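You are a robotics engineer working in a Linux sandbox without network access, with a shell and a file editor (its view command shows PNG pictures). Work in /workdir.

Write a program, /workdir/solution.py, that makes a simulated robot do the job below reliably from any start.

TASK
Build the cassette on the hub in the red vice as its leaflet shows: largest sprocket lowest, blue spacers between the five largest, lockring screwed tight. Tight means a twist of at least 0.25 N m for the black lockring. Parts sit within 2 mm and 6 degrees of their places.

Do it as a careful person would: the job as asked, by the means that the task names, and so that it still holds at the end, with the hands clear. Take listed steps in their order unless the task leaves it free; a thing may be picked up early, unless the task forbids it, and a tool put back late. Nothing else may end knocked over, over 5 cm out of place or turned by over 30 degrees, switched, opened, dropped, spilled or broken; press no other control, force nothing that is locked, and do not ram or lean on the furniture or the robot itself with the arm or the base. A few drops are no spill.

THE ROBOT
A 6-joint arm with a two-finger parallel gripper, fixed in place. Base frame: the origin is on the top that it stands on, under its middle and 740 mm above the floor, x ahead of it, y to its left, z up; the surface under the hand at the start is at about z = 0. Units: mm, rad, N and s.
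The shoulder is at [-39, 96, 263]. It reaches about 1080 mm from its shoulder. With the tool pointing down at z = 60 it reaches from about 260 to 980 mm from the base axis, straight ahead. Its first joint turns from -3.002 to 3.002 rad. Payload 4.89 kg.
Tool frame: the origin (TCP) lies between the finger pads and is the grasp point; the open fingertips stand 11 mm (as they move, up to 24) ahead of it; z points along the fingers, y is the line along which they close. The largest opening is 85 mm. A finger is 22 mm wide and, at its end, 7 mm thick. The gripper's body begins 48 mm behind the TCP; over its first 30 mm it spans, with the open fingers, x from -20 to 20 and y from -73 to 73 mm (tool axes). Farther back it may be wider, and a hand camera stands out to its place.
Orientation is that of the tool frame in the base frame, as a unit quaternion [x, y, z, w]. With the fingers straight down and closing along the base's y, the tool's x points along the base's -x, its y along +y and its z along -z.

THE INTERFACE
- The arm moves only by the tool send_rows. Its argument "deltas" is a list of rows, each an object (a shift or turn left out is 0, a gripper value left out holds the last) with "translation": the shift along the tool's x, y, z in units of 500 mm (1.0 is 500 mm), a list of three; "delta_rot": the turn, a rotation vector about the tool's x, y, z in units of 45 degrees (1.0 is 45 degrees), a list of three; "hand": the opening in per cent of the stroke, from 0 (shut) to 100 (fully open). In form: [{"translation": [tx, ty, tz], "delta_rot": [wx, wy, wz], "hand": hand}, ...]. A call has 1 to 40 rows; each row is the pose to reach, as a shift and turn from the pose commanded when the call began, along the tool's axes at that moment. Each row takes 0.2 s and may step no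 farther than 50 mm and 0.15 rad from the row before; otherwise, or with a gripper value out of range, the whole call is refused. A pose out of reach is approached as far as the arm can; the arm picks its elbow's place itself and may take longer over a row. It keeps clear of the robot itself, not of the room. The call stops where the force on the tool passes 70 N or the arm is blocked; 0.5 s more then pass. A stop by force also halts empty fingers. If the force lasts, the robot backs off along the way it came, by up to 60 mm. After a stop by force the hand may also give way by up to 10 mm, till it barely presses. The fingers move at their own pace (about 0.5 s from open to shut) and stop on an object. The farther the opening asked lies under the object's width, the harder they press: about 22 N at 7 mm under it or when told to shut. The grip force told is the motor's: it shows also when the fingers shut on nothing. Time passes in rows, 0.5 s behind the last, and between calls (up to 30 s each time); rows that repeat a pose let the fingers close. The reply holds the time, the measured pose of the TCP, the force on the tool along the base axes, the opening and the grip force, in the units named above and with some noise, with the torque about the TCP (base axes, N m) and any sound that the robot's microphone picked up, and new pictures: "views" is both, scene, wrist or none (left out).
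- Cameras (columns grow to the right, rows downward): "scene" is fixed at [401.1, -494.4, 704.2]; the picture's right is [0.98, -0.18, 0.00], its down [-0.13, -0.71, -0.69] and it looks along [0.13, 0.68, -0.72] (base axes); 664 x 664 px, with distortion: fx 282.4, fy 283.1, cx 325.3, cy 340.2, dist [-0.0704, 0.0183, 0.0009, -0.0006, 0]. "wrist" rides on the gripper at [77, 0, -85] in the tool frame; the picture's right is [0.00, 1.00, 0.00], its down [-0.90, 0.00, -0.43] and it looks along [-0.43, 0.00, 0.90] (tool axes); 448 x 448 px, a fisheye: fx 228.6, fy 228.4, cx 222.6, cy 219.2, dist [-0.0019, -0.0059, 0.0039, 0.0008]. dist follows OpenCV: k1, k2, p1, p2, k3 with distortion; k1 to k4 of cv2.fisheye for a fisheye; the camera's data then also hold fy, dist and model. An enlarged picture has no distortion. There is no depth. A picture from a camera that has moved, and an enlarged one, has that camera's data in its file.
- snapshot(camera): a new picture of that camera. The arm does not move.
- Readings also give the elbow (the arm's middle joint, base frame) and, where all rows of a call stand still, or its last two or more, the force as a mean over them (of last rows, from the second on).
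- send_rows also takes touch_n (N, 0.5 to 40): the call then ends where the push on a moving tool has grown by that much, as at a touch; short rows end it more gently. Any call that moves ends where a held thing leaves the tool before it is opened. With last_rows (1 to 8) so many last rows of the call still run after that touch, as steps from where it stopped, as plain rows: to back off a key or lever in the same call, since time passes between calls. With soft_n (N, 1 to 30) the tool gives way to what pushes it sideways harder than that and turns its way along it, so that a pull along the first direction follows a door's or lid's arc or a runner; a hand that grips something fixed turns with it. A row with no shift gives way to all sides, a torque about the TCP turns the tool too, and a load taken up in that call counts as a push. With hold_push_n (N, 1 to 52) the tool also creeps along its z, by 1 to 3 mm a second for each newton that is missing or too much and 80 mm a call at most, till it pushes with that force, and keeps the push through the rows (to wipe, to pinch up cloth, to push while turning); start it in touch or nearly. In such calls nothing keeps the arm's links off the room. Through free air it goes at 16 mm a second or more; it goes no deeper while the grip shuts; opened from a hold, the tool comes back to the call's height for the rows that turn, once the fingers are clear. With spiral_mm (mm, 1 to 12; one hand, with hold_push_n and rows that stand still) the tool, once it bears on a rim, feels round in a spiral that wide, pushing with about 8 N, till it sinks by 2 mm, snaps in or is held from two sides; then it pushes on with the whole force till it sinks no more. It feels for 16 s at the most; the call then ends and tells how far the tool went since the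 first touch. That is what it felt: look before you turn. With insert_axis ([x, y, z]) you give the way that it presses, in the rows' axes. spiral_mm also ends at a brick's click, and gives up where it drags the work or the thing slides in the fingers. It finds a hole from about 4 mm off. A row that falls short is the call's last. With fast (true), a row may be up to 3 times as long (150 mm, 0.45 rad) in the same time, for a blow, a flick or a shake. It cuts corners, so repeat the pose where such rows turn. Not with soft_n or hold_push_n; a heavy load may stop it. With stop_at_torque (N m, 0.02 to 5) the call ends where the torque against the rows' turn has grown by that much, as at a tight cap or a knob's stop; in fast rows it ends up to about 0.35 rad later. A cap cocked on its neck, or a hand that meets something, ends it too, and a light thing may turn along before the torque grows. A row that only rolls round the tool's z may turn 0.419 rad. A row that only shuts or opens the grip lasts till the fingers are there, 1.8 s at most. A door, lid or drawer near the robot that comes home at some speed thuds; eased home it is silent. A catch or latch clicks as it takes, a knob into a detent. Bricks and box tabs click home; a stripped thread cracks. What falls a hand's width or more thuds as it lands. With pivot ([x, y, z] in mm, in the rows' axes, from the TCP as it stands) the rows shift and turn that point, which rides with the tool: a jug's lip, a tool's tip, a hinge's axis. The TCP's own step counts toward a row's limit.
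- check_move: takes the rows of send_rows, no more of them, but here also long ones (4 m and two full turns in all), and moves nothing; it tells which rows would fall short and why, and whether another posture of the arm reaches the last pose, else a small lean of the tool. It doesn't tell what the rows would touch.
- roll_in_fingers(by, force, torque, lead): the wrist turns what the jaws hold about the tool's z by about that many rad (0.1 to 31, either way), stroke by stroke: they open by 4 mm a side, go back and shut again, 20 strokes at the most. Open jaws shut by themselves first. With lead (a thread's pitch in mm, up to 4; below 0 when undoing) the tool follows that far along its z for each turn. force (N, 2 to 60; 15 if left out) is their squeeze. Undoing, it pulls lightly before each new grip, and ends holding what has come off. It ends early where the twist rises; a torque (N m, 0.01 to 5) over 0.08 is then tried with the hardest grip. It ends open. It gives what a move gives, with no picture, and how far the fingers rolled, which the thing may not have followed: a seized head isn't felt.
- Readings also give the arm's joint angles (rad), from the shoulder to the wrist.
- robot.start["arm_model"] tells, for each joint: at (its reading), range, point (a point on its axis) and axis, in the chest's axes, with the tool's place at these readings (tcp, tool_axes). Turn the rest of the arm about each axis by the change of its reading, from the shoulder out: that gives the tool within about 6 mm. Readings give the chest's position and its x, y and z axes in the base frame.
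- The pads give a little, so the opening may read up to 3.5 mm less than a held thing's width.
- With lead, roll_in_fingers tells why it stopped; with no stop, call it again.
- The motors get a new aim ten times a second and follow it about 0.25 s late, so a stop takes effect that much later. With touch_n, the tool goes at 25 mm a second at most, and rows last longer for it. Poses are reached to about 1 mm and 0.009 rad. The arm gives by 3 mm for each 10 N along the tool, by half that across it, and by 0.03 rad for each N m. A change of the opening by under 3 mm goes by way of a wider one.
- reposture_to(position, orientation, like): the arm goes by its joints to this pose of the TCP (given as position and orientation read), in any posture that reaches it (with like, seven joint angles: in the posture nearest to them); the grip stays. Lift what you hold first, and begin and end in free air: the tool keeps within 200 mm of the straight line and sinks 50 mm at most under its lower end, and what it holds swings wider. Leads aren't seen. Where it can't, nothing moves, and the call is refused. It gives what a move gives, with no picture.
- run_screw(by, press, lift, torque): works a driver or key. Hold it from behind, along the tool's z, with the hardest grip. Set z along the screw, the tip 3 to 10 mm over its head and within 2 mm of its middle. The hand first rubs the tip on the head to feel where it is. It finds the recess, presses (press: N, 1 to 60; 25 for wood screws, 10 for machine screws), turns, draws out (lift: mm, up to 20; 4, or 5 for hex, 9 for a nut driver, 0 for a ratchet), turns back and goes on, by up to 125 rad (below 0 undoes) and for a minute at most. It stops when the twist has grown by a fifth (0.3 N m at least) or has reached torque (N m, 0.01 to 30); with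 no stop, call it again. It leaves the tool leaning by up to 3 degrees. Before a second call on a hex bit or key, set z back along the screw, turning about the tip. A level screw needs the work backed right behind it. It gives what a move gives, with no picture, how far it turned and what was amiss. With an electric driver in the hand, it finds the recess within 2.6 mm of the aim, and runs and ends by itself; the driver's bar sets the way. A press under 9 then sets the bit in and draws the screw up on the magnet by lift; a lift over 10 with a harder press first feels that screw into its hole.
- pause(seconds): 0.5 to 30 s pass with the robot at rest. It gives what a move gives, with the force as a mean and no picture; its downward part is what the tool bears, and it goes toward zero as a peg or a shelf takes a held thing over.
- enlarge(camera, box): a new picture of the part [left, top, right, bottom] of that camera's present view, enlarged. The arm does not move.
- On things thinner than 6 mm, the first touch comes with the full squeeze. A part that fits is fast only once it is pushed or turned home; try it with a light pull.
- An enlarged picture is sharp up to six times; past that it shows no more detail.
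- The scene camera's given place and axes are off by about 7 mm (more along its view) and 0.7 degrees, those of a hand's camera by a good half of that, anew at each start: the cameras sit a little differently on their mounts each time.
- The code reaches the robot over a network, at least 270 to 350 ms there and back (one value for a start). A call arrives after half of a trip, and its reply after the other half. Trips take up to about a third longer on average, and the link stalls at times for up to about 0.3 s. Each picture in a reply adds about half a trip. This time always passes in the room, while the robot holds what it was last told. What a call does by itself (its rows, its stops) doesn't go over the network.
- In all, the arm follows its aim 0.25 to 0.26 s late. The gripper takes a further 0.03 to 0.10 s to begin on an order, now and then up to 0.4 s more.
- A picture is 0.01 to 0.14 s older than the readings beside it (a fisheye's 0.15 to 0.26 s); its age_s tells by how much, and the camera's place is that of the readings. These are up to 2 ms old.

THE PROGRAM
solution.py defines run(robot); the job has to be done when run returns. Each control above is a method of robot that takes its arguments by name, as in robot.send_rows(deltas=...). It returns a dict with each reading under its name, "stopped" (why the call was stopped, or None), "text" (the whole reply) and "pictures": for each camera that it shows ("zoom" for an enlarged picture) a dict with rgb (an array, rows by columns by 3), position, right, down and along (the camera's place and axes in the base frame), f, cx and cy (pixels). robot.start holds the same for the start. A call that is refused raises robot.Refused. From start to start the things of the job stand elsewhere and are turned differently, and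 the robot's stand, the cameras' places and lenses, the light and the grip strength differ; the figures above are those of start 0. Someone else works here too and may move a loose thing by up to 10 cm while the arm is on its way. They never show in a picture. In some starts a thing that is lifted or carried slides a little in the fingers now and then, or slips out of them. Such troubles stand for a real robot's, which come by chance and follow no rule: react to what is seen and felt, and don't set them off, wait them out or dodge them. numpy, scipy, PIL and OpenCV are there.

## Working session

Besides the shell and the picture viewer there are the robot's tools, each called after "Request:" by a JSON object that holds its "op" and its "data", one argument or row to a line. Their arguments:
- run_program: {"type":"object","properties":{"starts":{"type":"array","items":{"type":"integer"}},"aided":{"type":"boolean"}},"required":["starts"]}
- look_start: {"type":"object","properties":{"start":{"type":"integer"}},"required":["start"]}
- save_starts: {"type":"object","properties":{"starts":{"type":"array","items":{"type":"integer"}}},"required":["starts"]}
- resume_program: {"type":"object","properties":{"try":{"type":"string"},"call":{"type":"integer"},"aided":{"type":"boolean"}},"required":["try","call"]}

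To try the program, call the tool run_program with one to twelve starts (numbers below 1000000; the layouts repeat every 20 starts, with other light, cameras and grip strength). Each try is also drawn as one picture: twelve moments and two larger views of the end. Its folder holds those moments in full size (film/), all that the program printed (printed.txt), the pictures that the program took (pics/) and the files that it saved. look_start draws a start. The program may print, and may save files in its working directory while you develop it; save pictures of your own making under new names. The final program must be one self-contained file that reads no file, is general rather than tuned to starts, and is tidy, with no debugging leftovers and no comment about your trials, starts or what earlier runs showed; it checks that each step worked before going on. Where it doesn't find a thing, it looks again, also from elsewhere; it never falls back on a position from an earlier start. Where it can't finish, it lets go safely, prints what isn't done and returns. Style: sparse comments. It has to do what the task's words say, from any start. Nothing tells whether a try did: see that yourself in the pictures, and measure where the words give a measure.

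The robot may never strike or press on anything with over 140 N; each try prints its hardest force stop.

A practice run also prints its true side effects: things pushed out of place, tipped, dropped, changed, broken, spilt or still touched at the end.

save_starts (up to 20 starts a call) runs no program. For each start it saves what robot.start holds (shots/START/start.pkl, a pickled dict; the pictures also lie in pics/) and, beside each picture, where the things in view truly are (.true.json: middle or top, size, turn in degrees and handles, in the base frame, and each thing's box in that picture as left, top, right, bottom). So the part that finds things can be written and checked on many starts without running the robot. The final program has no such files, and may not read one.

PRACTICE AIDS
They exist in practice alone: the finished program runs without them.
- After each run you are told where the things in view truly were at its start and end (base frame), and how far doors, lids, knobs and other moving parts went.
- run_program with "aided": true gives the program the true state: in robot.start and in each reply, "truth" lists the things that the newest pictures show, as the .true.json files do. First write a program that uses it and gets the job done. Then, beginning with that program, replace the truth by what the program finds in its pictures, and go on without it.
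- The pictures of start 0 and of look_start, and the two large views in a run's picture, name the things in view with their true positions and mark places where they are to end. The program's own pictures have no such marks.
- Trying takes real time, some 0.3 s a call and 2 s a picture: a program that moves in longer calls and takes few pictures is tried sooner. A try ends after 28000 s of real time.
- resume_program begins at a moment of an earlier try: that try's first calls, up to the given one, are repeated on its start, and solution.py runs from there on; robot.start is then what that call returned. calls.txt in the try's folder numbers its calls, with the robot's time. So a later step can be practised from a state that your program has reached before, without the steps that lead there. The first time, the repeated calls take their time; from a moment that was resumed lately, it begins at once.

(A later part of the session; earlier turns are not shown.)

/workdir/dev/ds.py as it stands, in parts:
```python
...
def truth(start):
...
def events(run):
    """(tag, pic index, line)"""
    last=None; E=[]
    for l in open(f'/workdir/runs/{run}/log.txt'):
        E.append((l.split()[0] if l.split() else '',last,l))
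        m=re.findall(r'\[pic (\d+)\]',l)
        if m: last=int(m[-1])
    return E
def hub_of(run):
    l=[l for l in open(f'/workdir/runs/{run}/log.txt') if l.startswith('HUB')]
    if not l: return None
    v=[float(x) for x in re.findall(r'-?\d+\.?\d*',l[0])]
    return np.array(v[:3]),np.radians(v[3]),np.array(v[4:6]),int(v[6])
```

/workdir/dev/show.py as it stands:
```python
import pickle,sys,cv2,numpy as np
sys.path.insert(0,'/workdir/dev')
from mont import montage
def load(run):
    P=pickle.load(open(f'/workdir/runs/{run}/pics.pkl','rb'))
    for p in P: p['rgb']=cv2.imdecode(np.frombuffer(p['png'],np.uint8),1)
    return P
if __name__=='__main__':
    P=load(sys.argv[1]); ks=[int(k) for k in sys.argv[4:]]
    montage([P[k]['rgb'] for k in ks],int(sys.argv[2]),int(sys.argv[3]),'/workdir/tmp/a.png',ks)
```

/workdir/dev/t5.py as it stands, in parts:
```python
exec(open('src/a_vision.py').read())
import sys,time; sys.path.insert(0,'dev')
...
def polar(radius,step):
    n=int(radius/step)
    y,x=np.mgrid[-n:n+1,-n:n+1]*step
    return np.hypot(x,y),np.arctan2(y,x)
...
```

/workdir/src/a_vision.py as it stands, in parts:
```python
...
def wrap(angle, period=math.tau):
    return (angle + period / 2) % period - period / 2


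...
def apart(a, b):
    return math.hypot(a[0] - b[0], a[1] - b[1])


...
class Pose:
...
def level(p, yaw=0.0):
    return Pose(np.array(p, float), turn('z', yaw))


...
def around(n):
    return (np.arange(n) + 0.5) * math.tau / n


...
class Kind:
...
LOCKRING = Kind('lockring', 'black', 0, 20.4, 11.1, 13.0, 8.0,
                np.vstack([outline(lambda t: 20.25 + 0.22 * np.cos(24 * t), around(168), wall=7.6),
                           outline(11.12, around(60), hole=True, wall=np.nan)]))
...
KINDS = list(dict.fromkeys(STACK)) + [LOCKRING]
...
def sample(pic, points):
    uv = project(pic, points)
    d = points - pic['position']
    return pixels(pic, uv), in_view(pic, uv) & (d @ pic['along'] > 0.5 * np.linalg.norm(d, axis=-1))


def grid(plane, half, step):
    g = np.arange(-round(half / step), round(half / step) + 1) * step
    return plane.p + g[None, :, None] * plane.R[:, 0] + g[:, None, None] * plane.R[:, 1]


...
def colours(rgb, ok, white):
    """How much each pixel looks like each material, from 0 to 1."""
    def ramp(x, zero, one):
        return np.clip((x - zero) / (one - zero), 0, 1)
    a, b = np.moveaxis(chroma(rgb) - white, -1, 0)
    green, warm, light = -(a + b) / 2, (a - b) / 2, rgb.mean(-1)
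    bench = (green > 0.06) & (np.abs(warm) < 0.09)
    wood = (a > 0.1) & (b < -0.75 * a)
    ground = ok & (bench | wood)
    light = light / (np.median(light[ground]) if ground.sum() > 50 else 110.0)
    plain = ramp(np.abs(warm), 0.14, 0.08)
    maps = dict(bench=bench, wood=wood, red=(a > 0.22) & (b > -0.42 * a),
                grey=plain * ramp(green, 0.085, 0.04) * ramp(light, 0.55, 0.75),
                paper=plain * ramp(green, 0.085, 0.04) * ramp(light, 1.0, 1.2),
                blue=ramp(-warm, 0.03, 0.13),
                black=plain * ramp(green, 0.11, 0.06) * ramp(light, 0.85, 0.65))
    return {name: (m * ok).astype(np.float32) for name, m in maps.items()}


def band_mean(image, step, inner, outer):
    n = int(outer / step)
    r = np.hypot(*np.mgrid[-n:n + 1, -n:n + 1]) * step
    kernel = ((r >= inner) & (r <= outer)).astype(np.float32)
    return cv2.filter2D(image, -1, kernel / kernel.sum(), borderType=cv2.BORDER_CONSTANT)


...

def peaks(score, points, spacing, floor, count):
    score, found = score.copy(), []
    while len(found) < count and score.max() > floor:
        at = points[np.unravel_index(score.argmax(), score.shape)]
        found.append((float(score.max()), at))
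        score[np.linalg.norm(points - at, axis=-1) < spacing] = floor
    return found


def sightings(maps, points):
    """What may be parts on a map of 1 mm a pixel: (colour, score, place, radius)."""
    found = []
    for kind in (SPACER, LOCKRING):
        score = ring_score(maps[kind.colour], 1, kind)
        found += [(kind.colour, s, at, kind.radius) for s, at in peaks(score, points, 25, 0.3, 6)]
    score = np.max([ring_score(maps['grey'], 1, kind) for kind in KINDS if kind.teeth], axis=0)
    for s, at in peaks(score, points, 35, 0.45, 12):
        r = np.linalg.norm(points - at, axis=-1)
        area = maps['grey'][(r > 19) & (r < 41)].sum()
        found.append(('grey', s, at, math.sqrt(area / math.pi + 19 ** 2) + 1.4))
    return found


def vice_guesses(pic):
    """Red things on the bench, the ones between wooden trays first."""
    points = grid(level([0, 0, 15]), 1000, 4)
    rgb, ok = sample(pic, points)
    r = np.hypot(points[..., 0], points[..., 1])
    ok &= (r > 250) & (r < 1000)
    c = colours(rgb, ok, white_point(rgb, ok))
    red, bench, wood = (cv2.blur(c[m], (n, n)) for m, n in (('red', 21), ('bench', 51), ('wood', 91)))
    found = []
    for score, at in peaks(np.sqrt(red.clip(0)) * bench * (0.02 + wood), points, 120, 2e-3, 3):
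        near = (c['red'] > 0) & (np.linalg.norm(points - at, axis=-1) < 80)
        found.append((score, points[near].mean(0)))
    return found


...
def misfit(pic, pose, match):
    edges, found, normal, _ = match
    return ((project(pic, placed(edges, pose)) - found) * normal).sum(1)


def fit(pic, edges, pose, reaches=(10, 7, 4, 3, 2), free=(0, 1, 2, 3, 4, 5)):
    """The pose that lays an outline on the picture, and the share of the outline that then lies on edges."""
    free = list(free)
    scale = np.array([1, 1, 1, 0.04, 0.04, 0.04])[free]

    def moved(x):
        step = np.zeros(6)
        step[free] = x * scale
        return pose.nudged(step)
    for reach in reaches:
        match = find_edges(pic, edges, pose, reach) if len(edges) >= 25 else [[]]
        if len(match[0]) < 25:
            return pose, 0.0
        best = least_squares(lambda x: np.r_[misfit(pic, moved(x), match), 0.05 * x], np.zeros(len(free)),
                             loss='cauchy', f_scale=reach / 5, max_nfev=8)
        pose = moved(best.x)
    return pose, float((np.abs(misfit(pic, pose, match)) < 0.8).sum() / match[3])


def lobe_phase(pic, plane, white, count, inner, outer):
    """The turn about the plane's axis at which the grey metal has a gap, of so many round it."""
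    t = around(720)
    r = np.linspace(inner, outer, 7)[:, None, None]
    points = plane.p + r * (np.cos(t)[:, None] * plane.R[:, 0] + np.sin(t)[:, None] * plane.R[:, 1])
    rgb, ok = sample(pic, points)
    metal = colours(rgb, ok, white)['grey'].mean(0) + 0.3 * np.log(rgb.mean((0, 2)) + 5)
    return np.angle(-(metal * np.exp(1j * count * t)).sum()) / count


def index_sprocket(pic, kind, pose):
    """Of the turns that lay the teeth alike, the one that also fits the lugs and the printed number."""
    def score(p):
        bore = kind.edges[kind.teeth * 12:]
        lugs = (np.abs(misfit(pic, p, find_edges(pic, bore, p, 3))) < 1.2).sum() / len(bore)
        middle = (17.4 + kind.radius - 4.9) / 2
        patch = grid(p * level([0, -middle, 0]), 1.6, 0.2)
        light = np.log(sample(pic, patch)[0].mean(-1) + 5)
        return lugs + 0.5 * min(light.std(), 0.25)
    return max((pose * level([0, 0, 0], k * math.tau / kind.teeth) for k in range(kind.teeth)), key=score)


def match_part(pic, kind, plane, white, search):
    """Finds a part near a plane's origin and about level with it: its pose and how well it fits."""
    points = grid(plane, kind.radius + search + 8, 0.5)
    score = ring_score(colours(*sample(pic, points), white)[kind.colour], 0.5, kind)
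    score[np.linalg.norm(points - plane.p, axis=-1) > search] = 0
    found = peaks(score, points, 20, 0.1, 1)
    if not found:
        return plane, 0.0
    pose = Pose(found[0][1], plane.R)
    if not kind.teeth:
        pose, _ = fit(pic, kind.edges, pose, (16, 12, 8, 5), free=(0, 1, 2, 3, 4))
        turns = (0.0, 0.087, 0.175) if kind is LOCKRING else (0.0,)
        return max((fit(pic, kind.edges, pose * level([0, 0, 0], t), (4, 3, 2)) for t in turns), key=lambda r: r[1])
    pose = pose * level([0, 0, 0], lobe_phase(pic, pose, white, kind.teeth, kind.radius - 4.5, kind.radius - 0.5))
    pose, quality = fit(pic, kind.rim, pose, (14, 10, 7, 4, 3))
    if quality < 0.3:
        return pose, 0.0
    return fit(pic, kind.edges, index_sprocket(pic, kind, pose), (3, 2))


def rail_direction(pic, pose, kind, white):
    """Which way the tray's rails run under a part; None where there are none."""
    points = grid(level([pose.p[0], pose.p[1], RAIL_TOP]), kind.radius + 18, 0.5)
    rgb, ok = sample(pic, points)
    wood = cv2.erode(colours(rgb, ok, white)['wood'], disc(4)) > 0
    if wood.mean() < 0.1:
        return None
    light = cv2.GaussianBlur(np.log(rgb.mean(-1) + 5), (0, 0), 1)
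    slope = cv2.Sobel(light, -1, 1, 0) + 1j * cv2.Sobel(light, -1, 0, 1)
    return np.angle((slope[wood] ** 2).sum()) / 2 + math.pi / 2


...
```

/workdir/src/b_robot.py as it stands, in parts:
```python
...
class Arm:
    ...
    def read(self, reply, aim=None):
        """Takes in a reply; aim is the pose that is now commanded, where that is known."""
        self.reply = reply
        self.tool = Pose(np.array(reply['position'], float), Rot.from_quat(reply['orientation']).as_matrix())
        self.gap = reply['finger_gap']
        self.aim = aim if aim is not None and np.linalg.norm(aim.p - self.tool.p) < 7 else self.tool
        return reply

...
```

View /workdir/tmp/a.png

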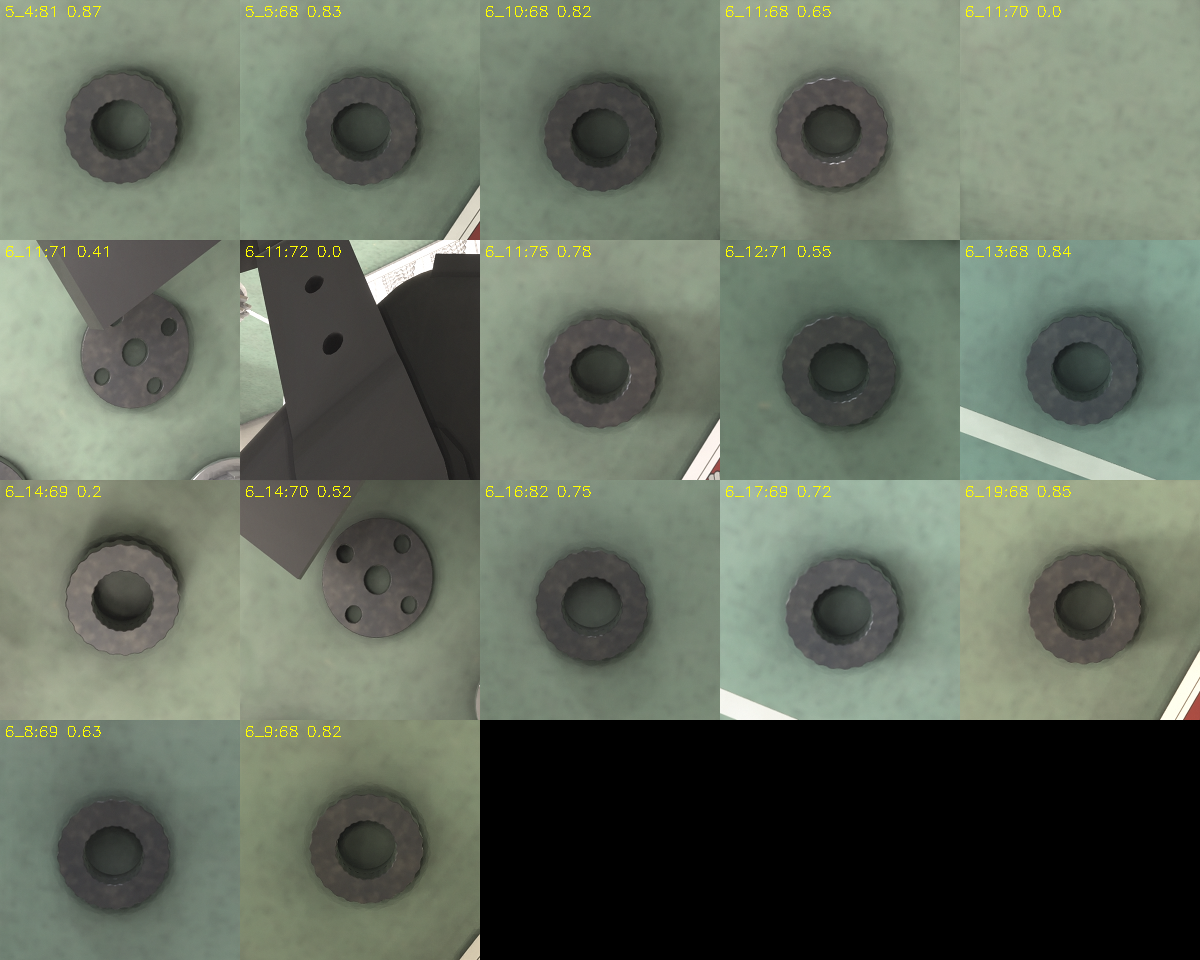

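```bash
cd /workdir && cp -r src tmp/src_016 && python3 - <<'EOF'
s=open('src/a_vision.py').read()
a=s.index('def band_mean('); b=s.index('def peaks(')
s=s[:a]+'''def polar(radius, step):
    n = int(radius / step)
    y, x = np.mgrid[-n:n + 1, -n:n + 1] * step
    return np.hypot(x, y), np.arctan2(y, x)


def correlate(image, kernel):
    return cv2.filter2D(image.astype(np.float32), -1, kernel.astype(np.float32), borderType=cv2.BORDER_CONSTANT)


def band_mean(image, step, inner, outer):
    r, _ = polar(outer, step)
    band = (r >= inner) & (r <= outer)
    return correlate(image, band / band.sum())


def teeth_score(image, step, kind):
    """How much of the pattern round each point repeats as often as this sprocket's teeth."""
    r, t = polar(kind.radius, step)
    band = np.clip(2 - abs(r - kind.radius + 2.5), 0, 1)
    band /= band.sum()
    wave = band * np.exp(1j * kind.teeth * t)
    wave -= band * wave.sum()
    power = (correlate(image, wave.real) ** 2 + correlate(image, wave.imag) ** 2).sum(-1)
    spread = correlate((image ** 2).sum(-1), band) - (correlate(image, band) ** 2).sum(-1)
    return np.sqrt(2 * power / (spread.clip(0) + 0.15))


def circle_score(image, step, radius):
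    """How well the edges at this distance from each point run round it."""
    image = cv2.GaussianBlur(image, (0, 0), 0.6 / step)
    slope = (cv2.Sobel(image, -1, 1, 0) + 1j * cv2.Sobel(image, -1, 0, 1)) / (8 * step)
    run = (slope ** 2).sum(-1) / ((abs(slope) ** 2).sum(-1) + 0.03)
    r, t = polar(radius + 2, step)
    band = np.exp(-0.5 * ((r - radius) / 0.6) ** 2)
    band /= band.sum()
    return correlate(run.real, band * np.cos(2 * t)) + correlate(run.imag, band * np.sin(2 * t))


def part_score(rgb, maps, step, kind):
    """Near 1 where a part of this kind lies centred."""
    image = np.sqrt(rgb + 4)
    if kind.teeth:
        return teeth_score(image, step, kind)
    like = maps[kind.colour]
    ring = (band_mean(like, step, kind.bore + 0.5, kind.radius - 0.5)
            - 0.6 * band_mean(like, step, kind.radius + 1.5, kind.radius + 7)
            - 0.3 * band_mean(like, step, 0.3 * kind.bore, kind.bore - 2.5))
    circles = np.minimum(circle_score(image, step, kind.radius), circle_score(image, step, kind.bore))
    return np.sqrt(ring.clip(0) * circles.clip(0.05))


'''+s[b:]
a=s.index('def sightings('); b=s.index('def vice_guesses(')
s=s[:a]+s[b:]
a=s.index('def lobe_phase('); b=s.index('def index_sprocket(')
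s=s[:a]+'''def tooth_phase(pic, kind, plane):
    """The turn about the plane's axis at which a sprocket has a gap or a tooth."""
    t = around(720)
    r = (kind.radius - np.linspace(0.5, 4.5, 7))[:, None, None]
    points = plane.p + r * (np.cos(t)[:, None] * plane.R[:, 0] + np.sin(t)[:, None] * plane.R[:, 1])
    wave = np.exp(1j * kind.teeth * t) @ np.sqrt(sample(pic, points)[0] + 4).mean(0)
    return np.angle((wave ** 2).sum()) / (2 * kind.teeth)


'''+s[b:]
a=s.index('def match_part('); b=s.index('def rail_direction(')
s=s[:a]+'''def best(fits):
    return max(fits, key=lambda found: found[1])


def fit_sprocket(pic, kind, guess):
    phase = tooth_phase(pic, kind, guess)
    pose, quality = best(fit(pic, kind.rim, guess * level([0, 0, 0], phase + t), (14, 10, 7, 4, 3))
                         for t in (0, math.pi / kind.teeth))
    if quality < 0.3:
        return pose, 0.0
    return fit(pic, kind.edges, index_sprocket(pic, kind, pose), (3, 2))


def fit_ring(pic, kind, guess):
    starts = [fit(pic, kind.edges, guess, reaches, free)[0]
              for reaches, free in (((8, 5), (0, 1)), ((12, 8, 5), (0, 1, 2)), ((16, 12, 8, 5), (0, 1, 2, 3, 4)))]
    turns = (0.0, 0.087, 0.175) if kind is LOCKRING else (0.0,)
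    return best(fit(pic, kind.edges, pose * level([0, 0, 0], t), (4, 3, 2)) for pose in starts for t in turns)


def match_part(pic, kind, plane, white, search):
    """Finds a part near a plane's origin and about level with it: its pose and how well it fits."""
    points = grid(plane, kind.radius + search + 8, 0.5)
    rgb, ok = sample(pic, points)
    score = part_score(rgb, colours(rgb, ok, white), 0.5, kind) * (np.linalg.norm(points - plane.p, axis=-1) <= search)
    found = plane, 0.0
    for _, centre in peaks(score, points, 3, 0.1, 3):
        if found[1] < 0.7:
            found = best([found, (fit_sprocket if kind.teeth else fit_ring)(pic, kind, Pose(centre, plane.R))])
    return found


'''+s[b:]
s=s.replace("black=plain * ramp(green, 0.11, 0.06) * ramp(light, 0.85, 0.65))","black=plain * ramp(green, 0.11, 0.06) * ramp(light, 1.5, 0.65))")
s=s.replace("""        best = least_squares(lambda x: np.r_[misfit(pic, moved(x), match), 0.05 * x], np.zeros(len(free)),
                             loss='cauchy', f_scale=reach / 5, max_nfev=8)
        pose = moved(best.x)""","""        pose = moved(least_squares(lambda x: np.r_[misfit(pic, moved(x), match), 0.05 * x], np.zeros(len(free)),
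                                   loss='cauchy', f_scale=reach / 5, max_nfev=8).x)""")
open('src/a_vision.py','w').write(s)
EOF
cat > dev/t7.py <<'EOF'
"""match_part on logged inspect pictures"""
exec(open('src/a_vision.py').read())
import sys,time; sys.path.insert(0,'dev')
from ds import *
np.set_printoptions(suppress=True,precision=1,linewidth=200)
rng=np.random.default_rng(0)
want=sys.argv[1]; dz=float(sys.argv[2])
Q=[]
for d in sorted(glob.glob('runs/01[56]_start*')):
    run=os.path.basename(d); h=hub_of(run)
    if h is None: continue
    P=load(run); T=truth(int(run.split('start')[1]))
    for tag,k,l in events(run):
        if tag!='inspect' or want not in l: continue
        name=l.split('[')[0].strip()[8:]; kind=next(x for x in KINDS if x.name==name)
        p=np.array([float(x) for x in l.split('[')[1].split(']')[0].split()]); q0=float(l.split(']')[1].split()[2])
        tr=[(c,y) for n,c,y in T if n==name and apart(c,p)<12]
        t0=time.time()
        pose,q=match_part(P[k],kind,level([p[0]+rng.uniform(-6,6),p[1]+rng.uniform(-6,6),kind.rest+dz]),h[2],18)
        err=(pose.p-tr[0][0]-[0,0,kind.height/2]) if tr else None
        dy=np.degrees(wrap(pose.yaw-tr[0][1])) if tr and kind.teeth else 0
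        if tr: Q.append(q)
        if want=='lockring' or not tr or q<0.75 or abs(dy)>2 or abs(err).max()>2.5 or pose.tilt>0.06: print(run,k,name,'old',q0,'new %.2f'%q,err if tr else ('FALSE',pose.p),'tilt %.1f dy %.1f t %.1f'%(np.degrees(pose.tilt),dy,time.time()-t0))
print(len(Q),np.percentile(Q,[0,5,50]).round(2).tolist())
EOF
(python3 dev/t7.py lockring 0; python3 dev/t7.py lockring 14 | tail -18 | cut -c1-90) 2>&1
```

```text
015_start4 81 lockring old 0.87 new 0.88 [ 0.4 -0.3  1.3] tilt 0.9 dy 0.0 t 0.2
015_start5 68 lockring old 0.83 new 0.83 [-0.4  0.4  1. ] tilt 0.2 dy 0.0 t 0.2
016_start10 68 lockring old 0.82 new 0.82 [-0.7  0.1  1.6] tilt 0.6 dy 0.0 t 0.2
016_start11 68 lockring old 0.65 new 0.66 [-0.4 -0.8  1.3] tilt 1.1 dy 0.0 t 0.5
016_start11 70 lockring old 0.0 new 0.00 [-2.6  1.8 -0.5] tilt 0.0 dy 0.0 t 0.0
016_start11 71 lockring old 0.41 new 0.40 ('FALSE', array([136.7, 148.9,  29. ])) tilt 17.4 dy 0.0 t 0.4
016_start11 72 lockring old 0.0 new 0.00 ('FALSE', array([749.2, 539. ,  13. ])) tilt 0.0 dy 0.0 t 0.0
016_start11 75 lockring old 0.78 new 0.79 ('FALSE', array([749.7, 391.9,  15.2])) tilt 0.2 dy 0.0 t 0.2
016_start12 71 lockring old 0.55 new 0.68 [ 1.5 -0.5  1.6] tilt 0.9 dy 0.0 t 0.5
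016_start13 68 lockring old 0.84 new 0.83 [-0.2 -0.3  0.8] tilt 0.2 dy 0.0 t 0.2
016_start14 69 lockring old 0.2 new 0.81 [ 0.4 -0.2 -1.7] tilt 3.1 dy 0.0 t 0.2
016_start14 70 lockring old 0.52 new 0.52 ('FALSE', array([134.4, 151.7,  25.1])) tilt 11.8 dy 0.0 t 0.4
016_start16 82 lockring old 0.75 new 0.77 [ 0.5 -0.1  1. ] tilt 1.0 dy 0.0 t 0.2
016_start17 69 lockring old 0.72 new 0.75 [-0.7 -0.7  1.2] tilt 0.3 dy 0.0 t 0.2
016_start19 68 lockring old 0.85 new 0.85 [-0.4  0.7  0.9] tilt 0.2 dy 0.0 t 0.2
016_start8 69 lockring old 0.63 new 0.70 [-0.4 -0.6  1.6] tilt 1.0 dy 0.0 t 0.4
016_start9 68 lockring old 0.82 new 0.83 [-0.3 -0.3  1.1] tilt 0.9 dy 0.0 t 0.2
13 [0.0, 0.4, 0.81]
015_start4 81 lockring old 0.87 new 0.87 [ 0.4 -0.3  1.2] tilt 1.1 dy 0.0 t 0.2
015_start5 68 lockring old 0.83 new 0.83 [-0.4  0.4  1. ] tilt 0.2 dy 0.0 t 0.2
016_start10 68 lockring old 0.82 new 0.83 [-0.7  0.1  1.6] tilt 0.6 dy 0.0 t 0.2
016_start11 68 lockring old 0.65 new 0.66 [-0.4 -0.7  1.2] tilt 1.0 dy 0.0 t 0.5
016_start11 70 lockring old 0.0 new 0.00 [-2.6  1.8 13.5] tilt 0.0 dy 0.0 t 0.0
016_start11 71 lockring old 0.41 new 0.35 ('FALSE', array([133.5, 158.8,  12.9])) tilt 27.
016_start11 72 lockring old 0.0 new 0.00 ('FALSE', array([749.2, 539. ,  27. ])) tilt 0.0 
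016_start11 75 lockring old 0.78 new 0.79 ('FALSE', array([749.7, 391.9,  15.2])) tilt 0.2
016_start12 71 lockring old 0.55 new 0.68 [ 1.5 -0.5  1.7] tilt 0.8 dy 0.0 t 0.5
016_start13 68 lockring old 0.84 new 0.83 [-0.2 -0.3  0.8] tilt 0.2 dy 0.0 t 0.2
016_start14 69 lockring old 0.2 new 0.88 [-0.5  0.5  2.3] tilt 0.8 dy 0.0 t 0.2
016_start14 70 lockring old 0.52 new 0.51 ('FALSE', array([135.2, 151.9,  26.1])) tilt 1.4
016_start16 82 lockring old 0.75 new 0.76 [ 0.5 -0.1  1. ] tilt 0.9 dy 0.0 t 0.2
016_start17 69 lockring old 0.72 new 0.75 [-0.8 -0.7  1.2] tilt 0.3 dy 0.0 t 0.2
016_start19 68 lockring old 0.85 new 0.85 [-0.4  0.7  0.7] tilt 0.2 dy 0.0 t 0.2
016_start8 69 lockring old 0.63 new 0.70 [-0.4 -0.6  1.6] tilt 1.0 dy 0.0 t 0.2
016_start9 68 lockring old 0.82 new 0.81 [-0.3 -0.3  1.1] tilt 0.8 dy 0.0 t 0.2
13 [0.0, 0.4, 0.81]
```

```bash
cd /workdir && (python3 dev/t7.py tooth 0 > tmp/o1.txt 2>&1 & python3 dev/t7.py spacer 0 > tmp/o2.txt 2>&1;  python3 dev/t7.py spacer 14 > tmp/o3.txt 2>&1; wait); python3 dev/t7.py tooth 14 > tmp/o4.txt 2>&1; tail -n 40 tmp/o1.txt tmp/o2.txt tmp/o3.txt | cut -c1-130; grep -v FALSE tmp/o4.txt | cut -c1-130
```

```text
==> tmp/o1.txt <==
015_start1 65 12-tooth sprocket old 0.83 new 0.83 [-6.6 -6.6 -9.7] tilt 11.0 dy 57.8 t 0.1
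015_start1 68 12-tooth sprocket old 0.77 new 0.77 [-5.1 -7.  -9.8] tilt 10.2 dy -61.3 t 0.1
015_start1 71 12-tooth sprocket old 0.76 new 0.76 [ -1.8  -5.6 -10.3] tilt 9.7 dy -60.4 t 0.1
015_start1 73 12-tooth sprocket old 0.77 new 0.77 [ -2.   -5.  -10.7] tilt 8.7 dy 60.0 t 0.1
015_start1 76 12-tooth sprocket old 0.0 new 0.00 [-1.5 -5.   0.1] tilt 0.0 dy -46.0 t 0.1
015_start1 77 12-tooth sprocket old 0.0 new 0.00 ('FALSE', array([372.2, 751.3,  18.6])) tilt 0.0 dy 0.0 t 0.2
015_start1 78 12-tooth sprocket old 0.0 new 0.00 ('FALSE', array([489.8, 772.5,  18.6])) tilt 0.0 dy 0.0 t 0.2
015_start1 83 12-tooth sprocket old 0.67 new 0.67 ('FALSE', array([354.2, 658.1,   6.8])) tilt 8.7 dy 0.0 t 0.2
015_start4 33 16-tooth sprocket old 0.33 new 0.31 ('FALSE', array([358. , 493.6,   9.7])) tilt 7.5 dy 0.0 t 0.2
015_start4 44 15-tooth sprocket old 0.33 new 0.31 ('FALSE', array([261.2, 533.3,  14.5])) tilt 10.9 dy 0.0 t 0.2
015_start4 65 12-tooth sprocket old 0.0 new 0.00 ('FALSE', array([378.4, 719.2,  18.6])) tilt 0.0 dy 0.0 t 0.2
015_start4 66 12-tooth sprocket old 0.0 new 0.00 ('FALSE', array([454.7, 760.8,  18.6])) tilt 0.0 dy 0.0 t 0.2
015_start4 67 12-tooth sprocket old 0.0 new 0.00 ('FALSE', array([493.2, 682.6,  18.6])) tilt 0.0 dy 0.0 t 0.2
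015_start6 33 16-tooth sprocket old 0.27 new 0.34 ('FALSE', array([567.5, 111.6,  10.2])) tilt 11.4 dy 0.0 t 0.2
015_start6 44 15-tooth sprocket old 0.36 new 0.31 ('FALSE', array([544.7, 217.6,  18.3])) tilt 8.4 dy 0.0 t 0.2
016_start12 33 16-tooth sprocket old 0.31 new 0.31 ('FALSE', array([339. , 498.6,   8.5])) tilt 9.6 dy 0.0 t 0.3
016_start12 59 13-tooth sprocket old 0.99 new 0.99 [-2.2 -3.2  1.5] tilt 0.8 dy -0.5 t 0.1
016_start12 64 12-tooth sprocket old 0.0 new 0.00 ('FALSE', array([559.4, 602.3,  18.6])) tilt 0.0 dy 0.0 t 0.1
016_start12 65 12-tooth sprocket old 0.0 new 0.00 ('FALSE', array([509.9, 662.4,  18.6])) tilt 0.0 dy 0.0 t 0.2
016_start14 58 13-tooth sprocket old 0.32 new 0.33 ('FALSE', array([658.4, 170.8,   7.5])) tilt 26.3 dy 0.0 t 0.2
016_start16 33 16-tooth sprocket old 0.31 new 0.30 ('FALSE', array([324.7, 491.4,  15.5])) tilt 2.5 dy 0.0 t 0.2
016_start16 44 15-tooth sprocket old 0.31 new 0.31 ('FALSE', array([228.8, 534.1,   9.7])) tilt 18.8 dy 0.0 t 0.2
016_start16 60 13-tooth sprocket old 0.0 new 0.28 ('FALSE', array([460.2, 623. ,  13.6])) tilt 12.7 dy 0.0 t 0.2
016_start16 66 12-tooth sprocket old 0.0 new 0.00 ('FALSE', array([401.7, 779.4,  18.6])) tilt 0.0 dy 0.0 t 0.1
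016_start16 67 12-tooth sprocket old 0.0 new 0.00 ('FALSE', array([356.8, 705.9,  18.6])) tilt 0.0 dy 0.0 t 0.1
016_start16 68 12-tooth sprocket old 0.0 new 0.00 ('FALSE', array([465. , 723.9,  18.6])) tilt 0.0 dy 0.0 t 0.1
016_start16 77 12-tooth sprocket old 1.0 new 1.00 [2.9 3.8 1.8] tilt 1.0 dy 1.4 t 0.1
016_start17 58 13-tooth sprocket old 0.96 new 0.96 [-0.9 -0.5  2.6] tilt 0.9 dy 0.5 t 0.1
016_start17 63 12-tooth sprocket old 0.0 new 0.00 ('FALSE', array([789.9, 132. ,  18.6])) tilt 0.0 dy 0.0 t 0.1
016_start17 64 12-tooth sprocket old 0.99 new 0.99 [-1.1 -0.6  2.7] tilt 0.8 dy -0.1 t 0.1
016_start6 33 16-tooth sprocket old 0.31 new 0.32 ('FALSE', array([567.8, 111.5,  10.2])) tilt 8.7 dy 0.0 t 0.2
016_start6 44 15-tooth sprocket old 0.28 new 0.34 ('FALSE', array([545.2, 214.5,   8.4])) tilt 12.3 dy 0.0 t 0.2
016_start6 65 12-tooth sprocket old 0.0 new 0.00 ('FALSE', array([676.1, 178.4,  18.6])) tilt 0.0 dy 0.0 t 0.2
016_start6 66 12-tooth sprocket old 0.0 new 0.00 ('FALSE', array([754.6, 213.3,  18.6])) tilt 0.0 dy 0.0 t 0.2
016_start6 67 12-tooth sprocket old 0.0 new 0.00 ('FALSE', array([771.6, 137.8,  18.6])) tilt 0.0 dy 0.0 t 0.2
016_start8 43 15-tooth sprocket old 0.24 new 0.32 ('FALSE', array([470.5, 164. ,   9.4])) tilt 11.9 dy 0.0 t 0.2
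106 [0.0, 0.92, 0.98]

==> tmp/o2.txt <==
015_start1 38 spacer old 0.78 new 0.80 [-0.1  0.4  2.6] tilt 1.6 dy 0.0 t 0.1
65 [0.75, 0.76, 0.83]

==> tmp/o3.txt <==
015_start1 38 spacer old 0.78 new 0.79 [-0.1  0.4  2.6] tilt 1.7 dy 0.0 t 0.1
65 [0.75, 0.76, 0.83]
015_start1 65 12-tooth sprocket old 0.83 new 0.83 [-6.6 -6.6 -9.7] tilt 11.0 dy 57.8 t 0.1
015_start1 68 12-tooth sprocket old 0.77 new 0.77 [-5.1 -7.  -9.8] tilt 10.2 dy -61.3 t 0.1
015_start1 71 12-tooth sprocket old 0.76 new 0.75 [ -1.8  -5.6 -10.3] tilt 9.7 dy -60.4 t 0.1
015_start1 73 12-tooth sprocket old 0.77 new 0.77 [ -2.   -5.  -10.7] tilt 8.7 dy 60.0 t 0.1
015_start1 76 12-tooth sprocket old 0.0 new 0.00 [-1.5 -5.  14.1] tilt 0.0 dy -46.0 t 0.1
016_start12 59 13-tooth sprocket old 0.99 new 0.99 [-2.2 -3.2  1.5] tilt 0.8 dy -0.5 t 0.1
016_start16 77 12-tooth sprocket old 1.0 new 1.00 [2.9 3.8 1.8] tilt 1.0 dy 1.4 t 0.1
016_start17 58 13-tooth sprocket old 0.96 new 0.96 [-0.9 -0.5  2.6] tilt 0.9 dy 0.5 t 0.1
016_start17 64 12-tooth sprocket old 0.99 new 0.99 [-1.1 -0.6  2.8] tilt 0.8 dy -0.1 t 0.1
106 [0.0, 0.92, 0.98]
```

```bash
cd /workdir && for r in 12 16; do echo "## $r"; grep -E "^==|plan|down|gripped|again|stopped" runs/016_start$r/log.txt | grep -v "sank\|changed by as" | cut -c1-130 | sed 's/\[pic.*//' | head -64; done
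```

```text
## 12
== 18-tooth sprocket call 33 t 40.9 
 plan -33.9 0 rails 146.5 merit 15.26 clear 93.98 
 again [281.66 416.62  16.3 ] 56.0 0.6 1.0
 down [-0.27  0.4  -0.38] True
 gripped 74.3 73.99 26.1 [0.44 0.18 0.58] [0.2, -0.8, 3.0] 
== spacer call 51 t 75.0 
 plan 471.6 0 rails 121.6 merit 16.4 clear 21.64 
 again [400.59 679.21  17.78] -0.4 0.4 0.72
 down [-0.2  -0.3  -0.68] True
 gripped 41.2 41.56 25.6 [0.21 0.29 0.48] [0.4, -0.4, -0.2] 
== 17-tooth sprocket call 69 t 104.2 
 plan 146.0 0 rails 146.2 merit 15.88 clear 49.66 
 again [195.63 474.94  16.44] 56.0 0.7 0.97
 down [-0.5   0.03  0.25] True
 gripped 70.3 69.9 26.1 [-0.43  0.26 -0.05] [-0.1, -0.4, 0.0] 
== spacer call 87 t 130.8 
 plan 121.8 0 rails 121.8 merit 16.62 clear 100.0 
 again [469.51 728.68  17.51] -0.4 0.5 0.71
 down [-0.02 -0.01  0.45] True
 gripped 42.1 41.56 25.6 [ 0.09  0.12 -0.15] [-0.3, -0.4, -0.1] 
== 16-tooth sprocket call 105 t 158.5 
 plan 146.0 0 rails 145.9 merit 16.45 clear 65.24 
 again [110.02 532.3   15.98] 56.0 0.8 0.98
 down [0.04 0.46 0.28] True
 gripped 66.0 65.81 25.8 [-0.72  0.   -0.08] [0.8, -0.1, -0.1] 
== spacer call 125 t 188.6 
 plan 121.6 0 rails 121.6 merit 16.39 clear 100.0 
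 again [509.7  665.76  17.57] -0.6 0.4 0.72
 down [ 0.4  -0.93  0.41] True
 gripped 42.1 41.56 25.9 [ 1.1   0.14 -0.21] [0.7, 0.0, -0.1] 
== 15-tooth sprocket call 143 t 215.4 
 plan -34.0 0 rails 145.8 merit 15.28 clear 37.18 
 again [337.54 499.37  16.34] 56.0 0.7 1.0
 down [-1.18 -0.02 -0.39] True
 gripped 61.9 61.71 25.6 [ 0.96 -0.67  0.59] [0.1, -0.2, 0.7] 
== spacer call 162 t 252.7 
 plan 121.8 0 rails 121.8 merit 16.11 clear 100.0 
 again [550.08 602.4   17.81] -0.5 0.4 0.71
 down [ 0.07  0.85 -0.35] True
 gripped 42.0 41.56 25.6 [ 0.22 -0.2   0.25] [-0.4, -0.2, -0.4] 
== 14-tooth sprocket call 181 t 280.6 
 plan 94.5 -0.2 rails 146.0 merit -52.36 clear 9.48 
 again [251.02 557.07  16.21] 56.0 0.8 0.97
 down [-0.86 -0.21 -2.42] False
 gripped 57.6 57.59 25.4 [ 0.58 -0.02  5.65] [0.2, 0.2, 3.3] 
== 13-tooth sprocket call 200 t 305.5 
 plan 145.5 0 rails 145.1 merit 16.29 clear 20.08 
 again [163.76 613.17  19.45] 55.4 0.8 0.97
 down [-0.12  0.29 -0.43] True
 gripped 54.4 53.47 26.2 [-0.26 -0.17  0.53] [-0.1, -0.8, 0.1] 
== 12-tooth sprocket call 218 t 329.5 
 plan 122.3 0 rails 121.8 merit 16.18 clear 100.0 
 again [472.71 565.39  19.64] 32.3 0.8 0.98
 down [-0.05  0.45  0.24] True
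 gripped 50.0 49.33 25.8 [-0.41 -0.19 -0.04] [0.8, -0.7, 1.1] 
== lockring call 241 t 378.8 
 plan 80.0 0 rails None merit 19.19 clear 28.95 
 again [352.44 750.11  13.51] 23.0 1.4 0.67
 down [ 0.13  0.12 -0.54] True
 gripped 40.4 40.8 25.8 [-0.54 -1.01  0.64] [0.1, 0.1, 0.0] 
== roll call 262 t 423.9
== roll call 265 t 476.8
== roll call 268 t 509.1
## 16
== 18-tooth sprocket call 33 t 42.4 
 plan 334.3 0 rails 154.8 merit 15.73 clear 100.0 
 again [280.67 399.55  16.14] 64.2 0.7 1.0
 down [-0.14  0.01 -0.14] True
 gripped 74.1 73.99 33.8 [ 0.13 -0.05  0.34] [-0.4, 0.0, 0.7] 
== spacer call 52 t 78.0 
 plan 142.1 0 rails 142.1 merit 15.58 clear 92.0 
 again [458.56 726.65  17.65] 2.6 0.4 0.72
 down [-0.67 -0.93 -0.41] True
 gripped 42.1 41.56 34.4 [0.14 1.05 0.51] [-0.8, -0.3, 0.5] 
== 17-tooth sprocket call 70 t 108.6 
 plan 154.2 0 rails 154.5 merit 15.42 clear 81.89 
 again [186.47 445.15  16.19] 64.2 0.6 0.98
 down [ 0.73 -0.4   0.61] True
 gripped 70.2 69.9 33.4 [ 0.73  0.15 -0.31] [-0.6, -0.8, -0.3] 
== spacer call 88 t 136.1 
 plan 142.1 0 rails 142.1 merit 15.32 clear 100.0 
 again [517.85 680.5   17.86] 1.5 0.3 0.71
 down [-0.24 -0.06  0.3 ] True
 gripped 42.3 41.56 33.7 [-0.55 -0.2  -0.2 ] [-0.2, -0.9, -0.2] 
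== 16-tooth sprocket call 106 t 166.6 
 plan 154.2 0 rails 154.2 merit 16.07 clear 100.0 
 again [ 93.94 490.22  16.2 ] 64.2 0.7 0.98
 down [ 0.02 -0.1   0.29] True
 gripped 66.2 65.81 34.1 [ 0.06  0.08 -0.09] [0.0, 0.0, -0.3] 
== spacer call 126 t 197.4 
 plan 142.5 0 rails 142.5 merit 15.82 clear 70.95 
 again [399.47 772.52  17.84] 1.8 0.3 0.71
 down [ 0.87 -0.39 -0.12] True
 gripped 42.0 41.56 33.3 [ 0.93 -0.32 -0.08] [0.8, -0.6, 0.6] 
== 15-tooth sprocket call 144 t 226.4 
 plan -25.9 0 rails 153.9 merit 15.68 clear 60.03 
 again [324.4  489.52  16.29] 64.2 0.8 1.0
 down [ 0.17 -0.55 -0.24] True
 gripped 61.9 61.71 33.6 [-0.3  -0.42  0.44] [-0.4, 1.5, 0.1] 
== spacer call 164 t 255.5 
 plan 352.6 0 rails 142.6 merit -24.78 clear 3.65 
 again [350.62 702.84  17.5 ] 0.1 1.0 0.68
 down [ 0.3  -0.18  0.04] True
 gripped 41.8 41.56 33.9 [-1.12 -0.04  0.36] [0.0, -0.3, 0.7] 
== 14-tooth sprocket call 182 t 294.1 
 plan 488.5 0 rails 154.3 merit 5.03 clear 10.79 
 again [230.36 535.15  16.27] 64.2 0.7 0.97
 down [-0.22  0.67  0.01] True
 gripped 58.0 57.59 33.8 [-0.56 -0.25  0.19] [-0.4, -0.1, 0.1] 
== 13-tooth sprocket call 201 t 321.7 
 plan 154.1 0 rails 153.7 merit 15.91 clear 53.95 
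 again [137.66 580.34  19.52] 64.2 0.7 0.99
 down [-0.66  0.14  0.33] True
 gripped 54.1 53.47 34.2 [-0.46 -0.34  0.17] [-0.1, 0.6, 0.3] 
== 12-tooth sprocket call 222 t 351.3 
 plan 143.4 0 rails 145.7 merit 14.26 clear 91.17 
 again [460.48 623.9   19.62] 53.4 0.7 0.98
 down [-0.11  0.33  0.12] True
 gripped 50.1 49.33 33.6 [-0.28 -0.2   0.08] [0.6, -0.1, -0.2] 
== lockring call 258 t 424.4 
 plan 50.0 0 rails None merit 18.93 clear 34.11 
 again [276.13 777.89  14.02] 1.2 1.3 0.74
 down [-0.02 -0.47 -0.03] True
 gripped 39.9 40.8 33.6 [-0.13 -0.39  0.23] [0.7, -0.7, 1.3] 
== roll call 278 t 456.7
== roll call 281 t 507.8
== roll call 284 t 540.2
```

```bash
cd /workdir && for r in 8 9 12 17; do echo "## $r"; sed -n '/== lockring/,$p' runs/016_start$r/log.txt | tail -14 | cut -c1-200 | sed 's/\[pic.*//' ; done; grep -n "roll_in" runs/016_start12/calls.txt | cut -c1-300; ls runs/016_start12
```

```text
## 8
   stopped: stopped in row 3: the force on the tool changed by as much a [598.1 257.6 176. ] [0.2, -0.5, 0.8]
 lowered: top -0.16 lowest 0.84 xy [-0.12  0.22] [0.2, -0.5, 0.8]
   stopped: stopped in row 10: it sank and bears again, or is held from  [598.1 257.6 175.8] [-0.3, -0.4, -0.3]
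 felt: top -0.35 lowest 0.65 xy [-0.06  0.24] [-0.3, -0.4, -0.3] 
 ring [ 0.06  0.15 13.27] 1.4 0.74
== roll call 258 t 399.2
 rolled 12.5 6 None [599.3 258.5 175.8] 58.9 
 ring [ 0.13  0.1  11.03] 1.3 0.75
== roll call 261 t 450.1
 rolled 9.32 5 None [600.  258.1 173.5] 58.5 
 ring [-0.3   0.05  9.55] 0.6 0.73
== roll call 264 t 491.8
 rolled 5.25 4 the twist at the wrist rose to the torque asked for [599.  257.8 173.1] 59.2 
 ring [-0.07  0.92  9.19] 0.3 0.69
## 9
   stopped: stopped in row 3: the force on the tool changed by as much a [549.  307.5 176.1] [0.5, -0.7, -0.4]
 lowered: top -0.11 lowest 0.89 xy [0.22 0.26] [0.5, -0.7, -0.4]
   stopped: stopped in row 10: it sank and bears again, or is held from  [548.8 307.4 175.9] [0.1, 0.9, -0.2]
 felt: top -0.29 lowest 0.71 xy [0.14 0.27] [0.1, 0.9, -0.2] 
 ring [-0.06  0.1  13.2 ] 1.4 0.78
== roll call 261 t 426.4
 rolled 12.5 6 None [550.6 308.4 174.9] 59.9 
 ring [-0.    0.08 10.8 ] 1.1 0.79
== roll call 264 t 478.2
 rolled 7.98 4 None [550.  307.9 173.1] 60.1 
 ring [-0.12  0.25 10.12] 1.5 0.76
== roll call 267 t 510.0
 rolled 8.22 5 the twist at the wrist rose to the torque asked for [550.  307.9 174.7] 59.8 
 ring [-0.05  0.07  8.71] 1.2 0.73
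## 12
 off [ 0.22  0.09 12.66] -1.3 1.0
   stopped: stopped in row 3: the force on the tool changed by as much a [276.3 640.8 176.3] [2.0, -3.8, -0.3]
 lowered: top -0.35 lowest 0.65 xy [0.01 0.46] [2.0, -3.8, -0.3]
 felt: top -2.14 lowest -1.14 xy [0.5 1.4] [-2.7, -0.2, 6.7] 
 ring [ 0.13 -0.   12.7 ] 1.2 0.77
== roll call 262 t 423.9
 rolled 12.5 6 None [276.8 642.4 174.6] 59.8 
 ring [ 0.06 -0.39 10.95] 1.3 0.73
== roll call 265 t 476.8
 rolled 8.88 4 None [276.8 641.8 175.2] 59.9 
 ring [0.02 0.24 9.5 ] 1.4 0.75
== roll call 268 t 509.1
 rolled 5.99 4 the twist at the wrist rose to the torque asked for [276.5 641.8 173.8] 59.2 
 ring [-0.85  0.84  9.3 ] 0.4 0.67
## 17
   stopped: stopped in row 3: the force on the tool changed by as much a [599.5 257.9 176.4] [-0.5, -0.1, -0.2]
 lowered: top -0.21 lowest 0.79 xy [-0.21  0.28] [-0.5, -0.1, -0.2]
   stopped: stopped in row 10: it sank and bears again, or is held from  [599.8 257.  176.4] [-0.1, 1.1, 0.3]
 felt: top -0.2 lowest 0.8 xy [ 0.13 -0.52] [-0.1, 1.1, 0.3] 
 ring [-0.04 -0.35 12.84] 1.1 0.74
== roll call 255 t 398.6
 rolled 12.5 6 None [600.1 257.8 176. ] 59.6 
 ring [-0.34 -0.11 11.2 ] 1.4 0.72
== roll call 258 t 450.5
 rolled 10.35 5 None [600.4 257.6 175.8] 58.8 
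 ring [-1.3   0.63  9.99] 1.4 0.56
== roll call 261 t 492.3
 rolled 5.55 5 the twist at the wrist rose to the torque asked for [600.2 257.7 174.2] 59.2 
 ring [-0.07 -0.26  8.65] 1.2 0.7
263:263 474.7 s roll_in_fingers
266:266 507.1 s roll_in_fingers
269:269 545.9 s roll_in_fingers
calls.txt
film
film.png
log.txt
pics
pics.pkl
printed.txt
solution.py
states.pkl
```

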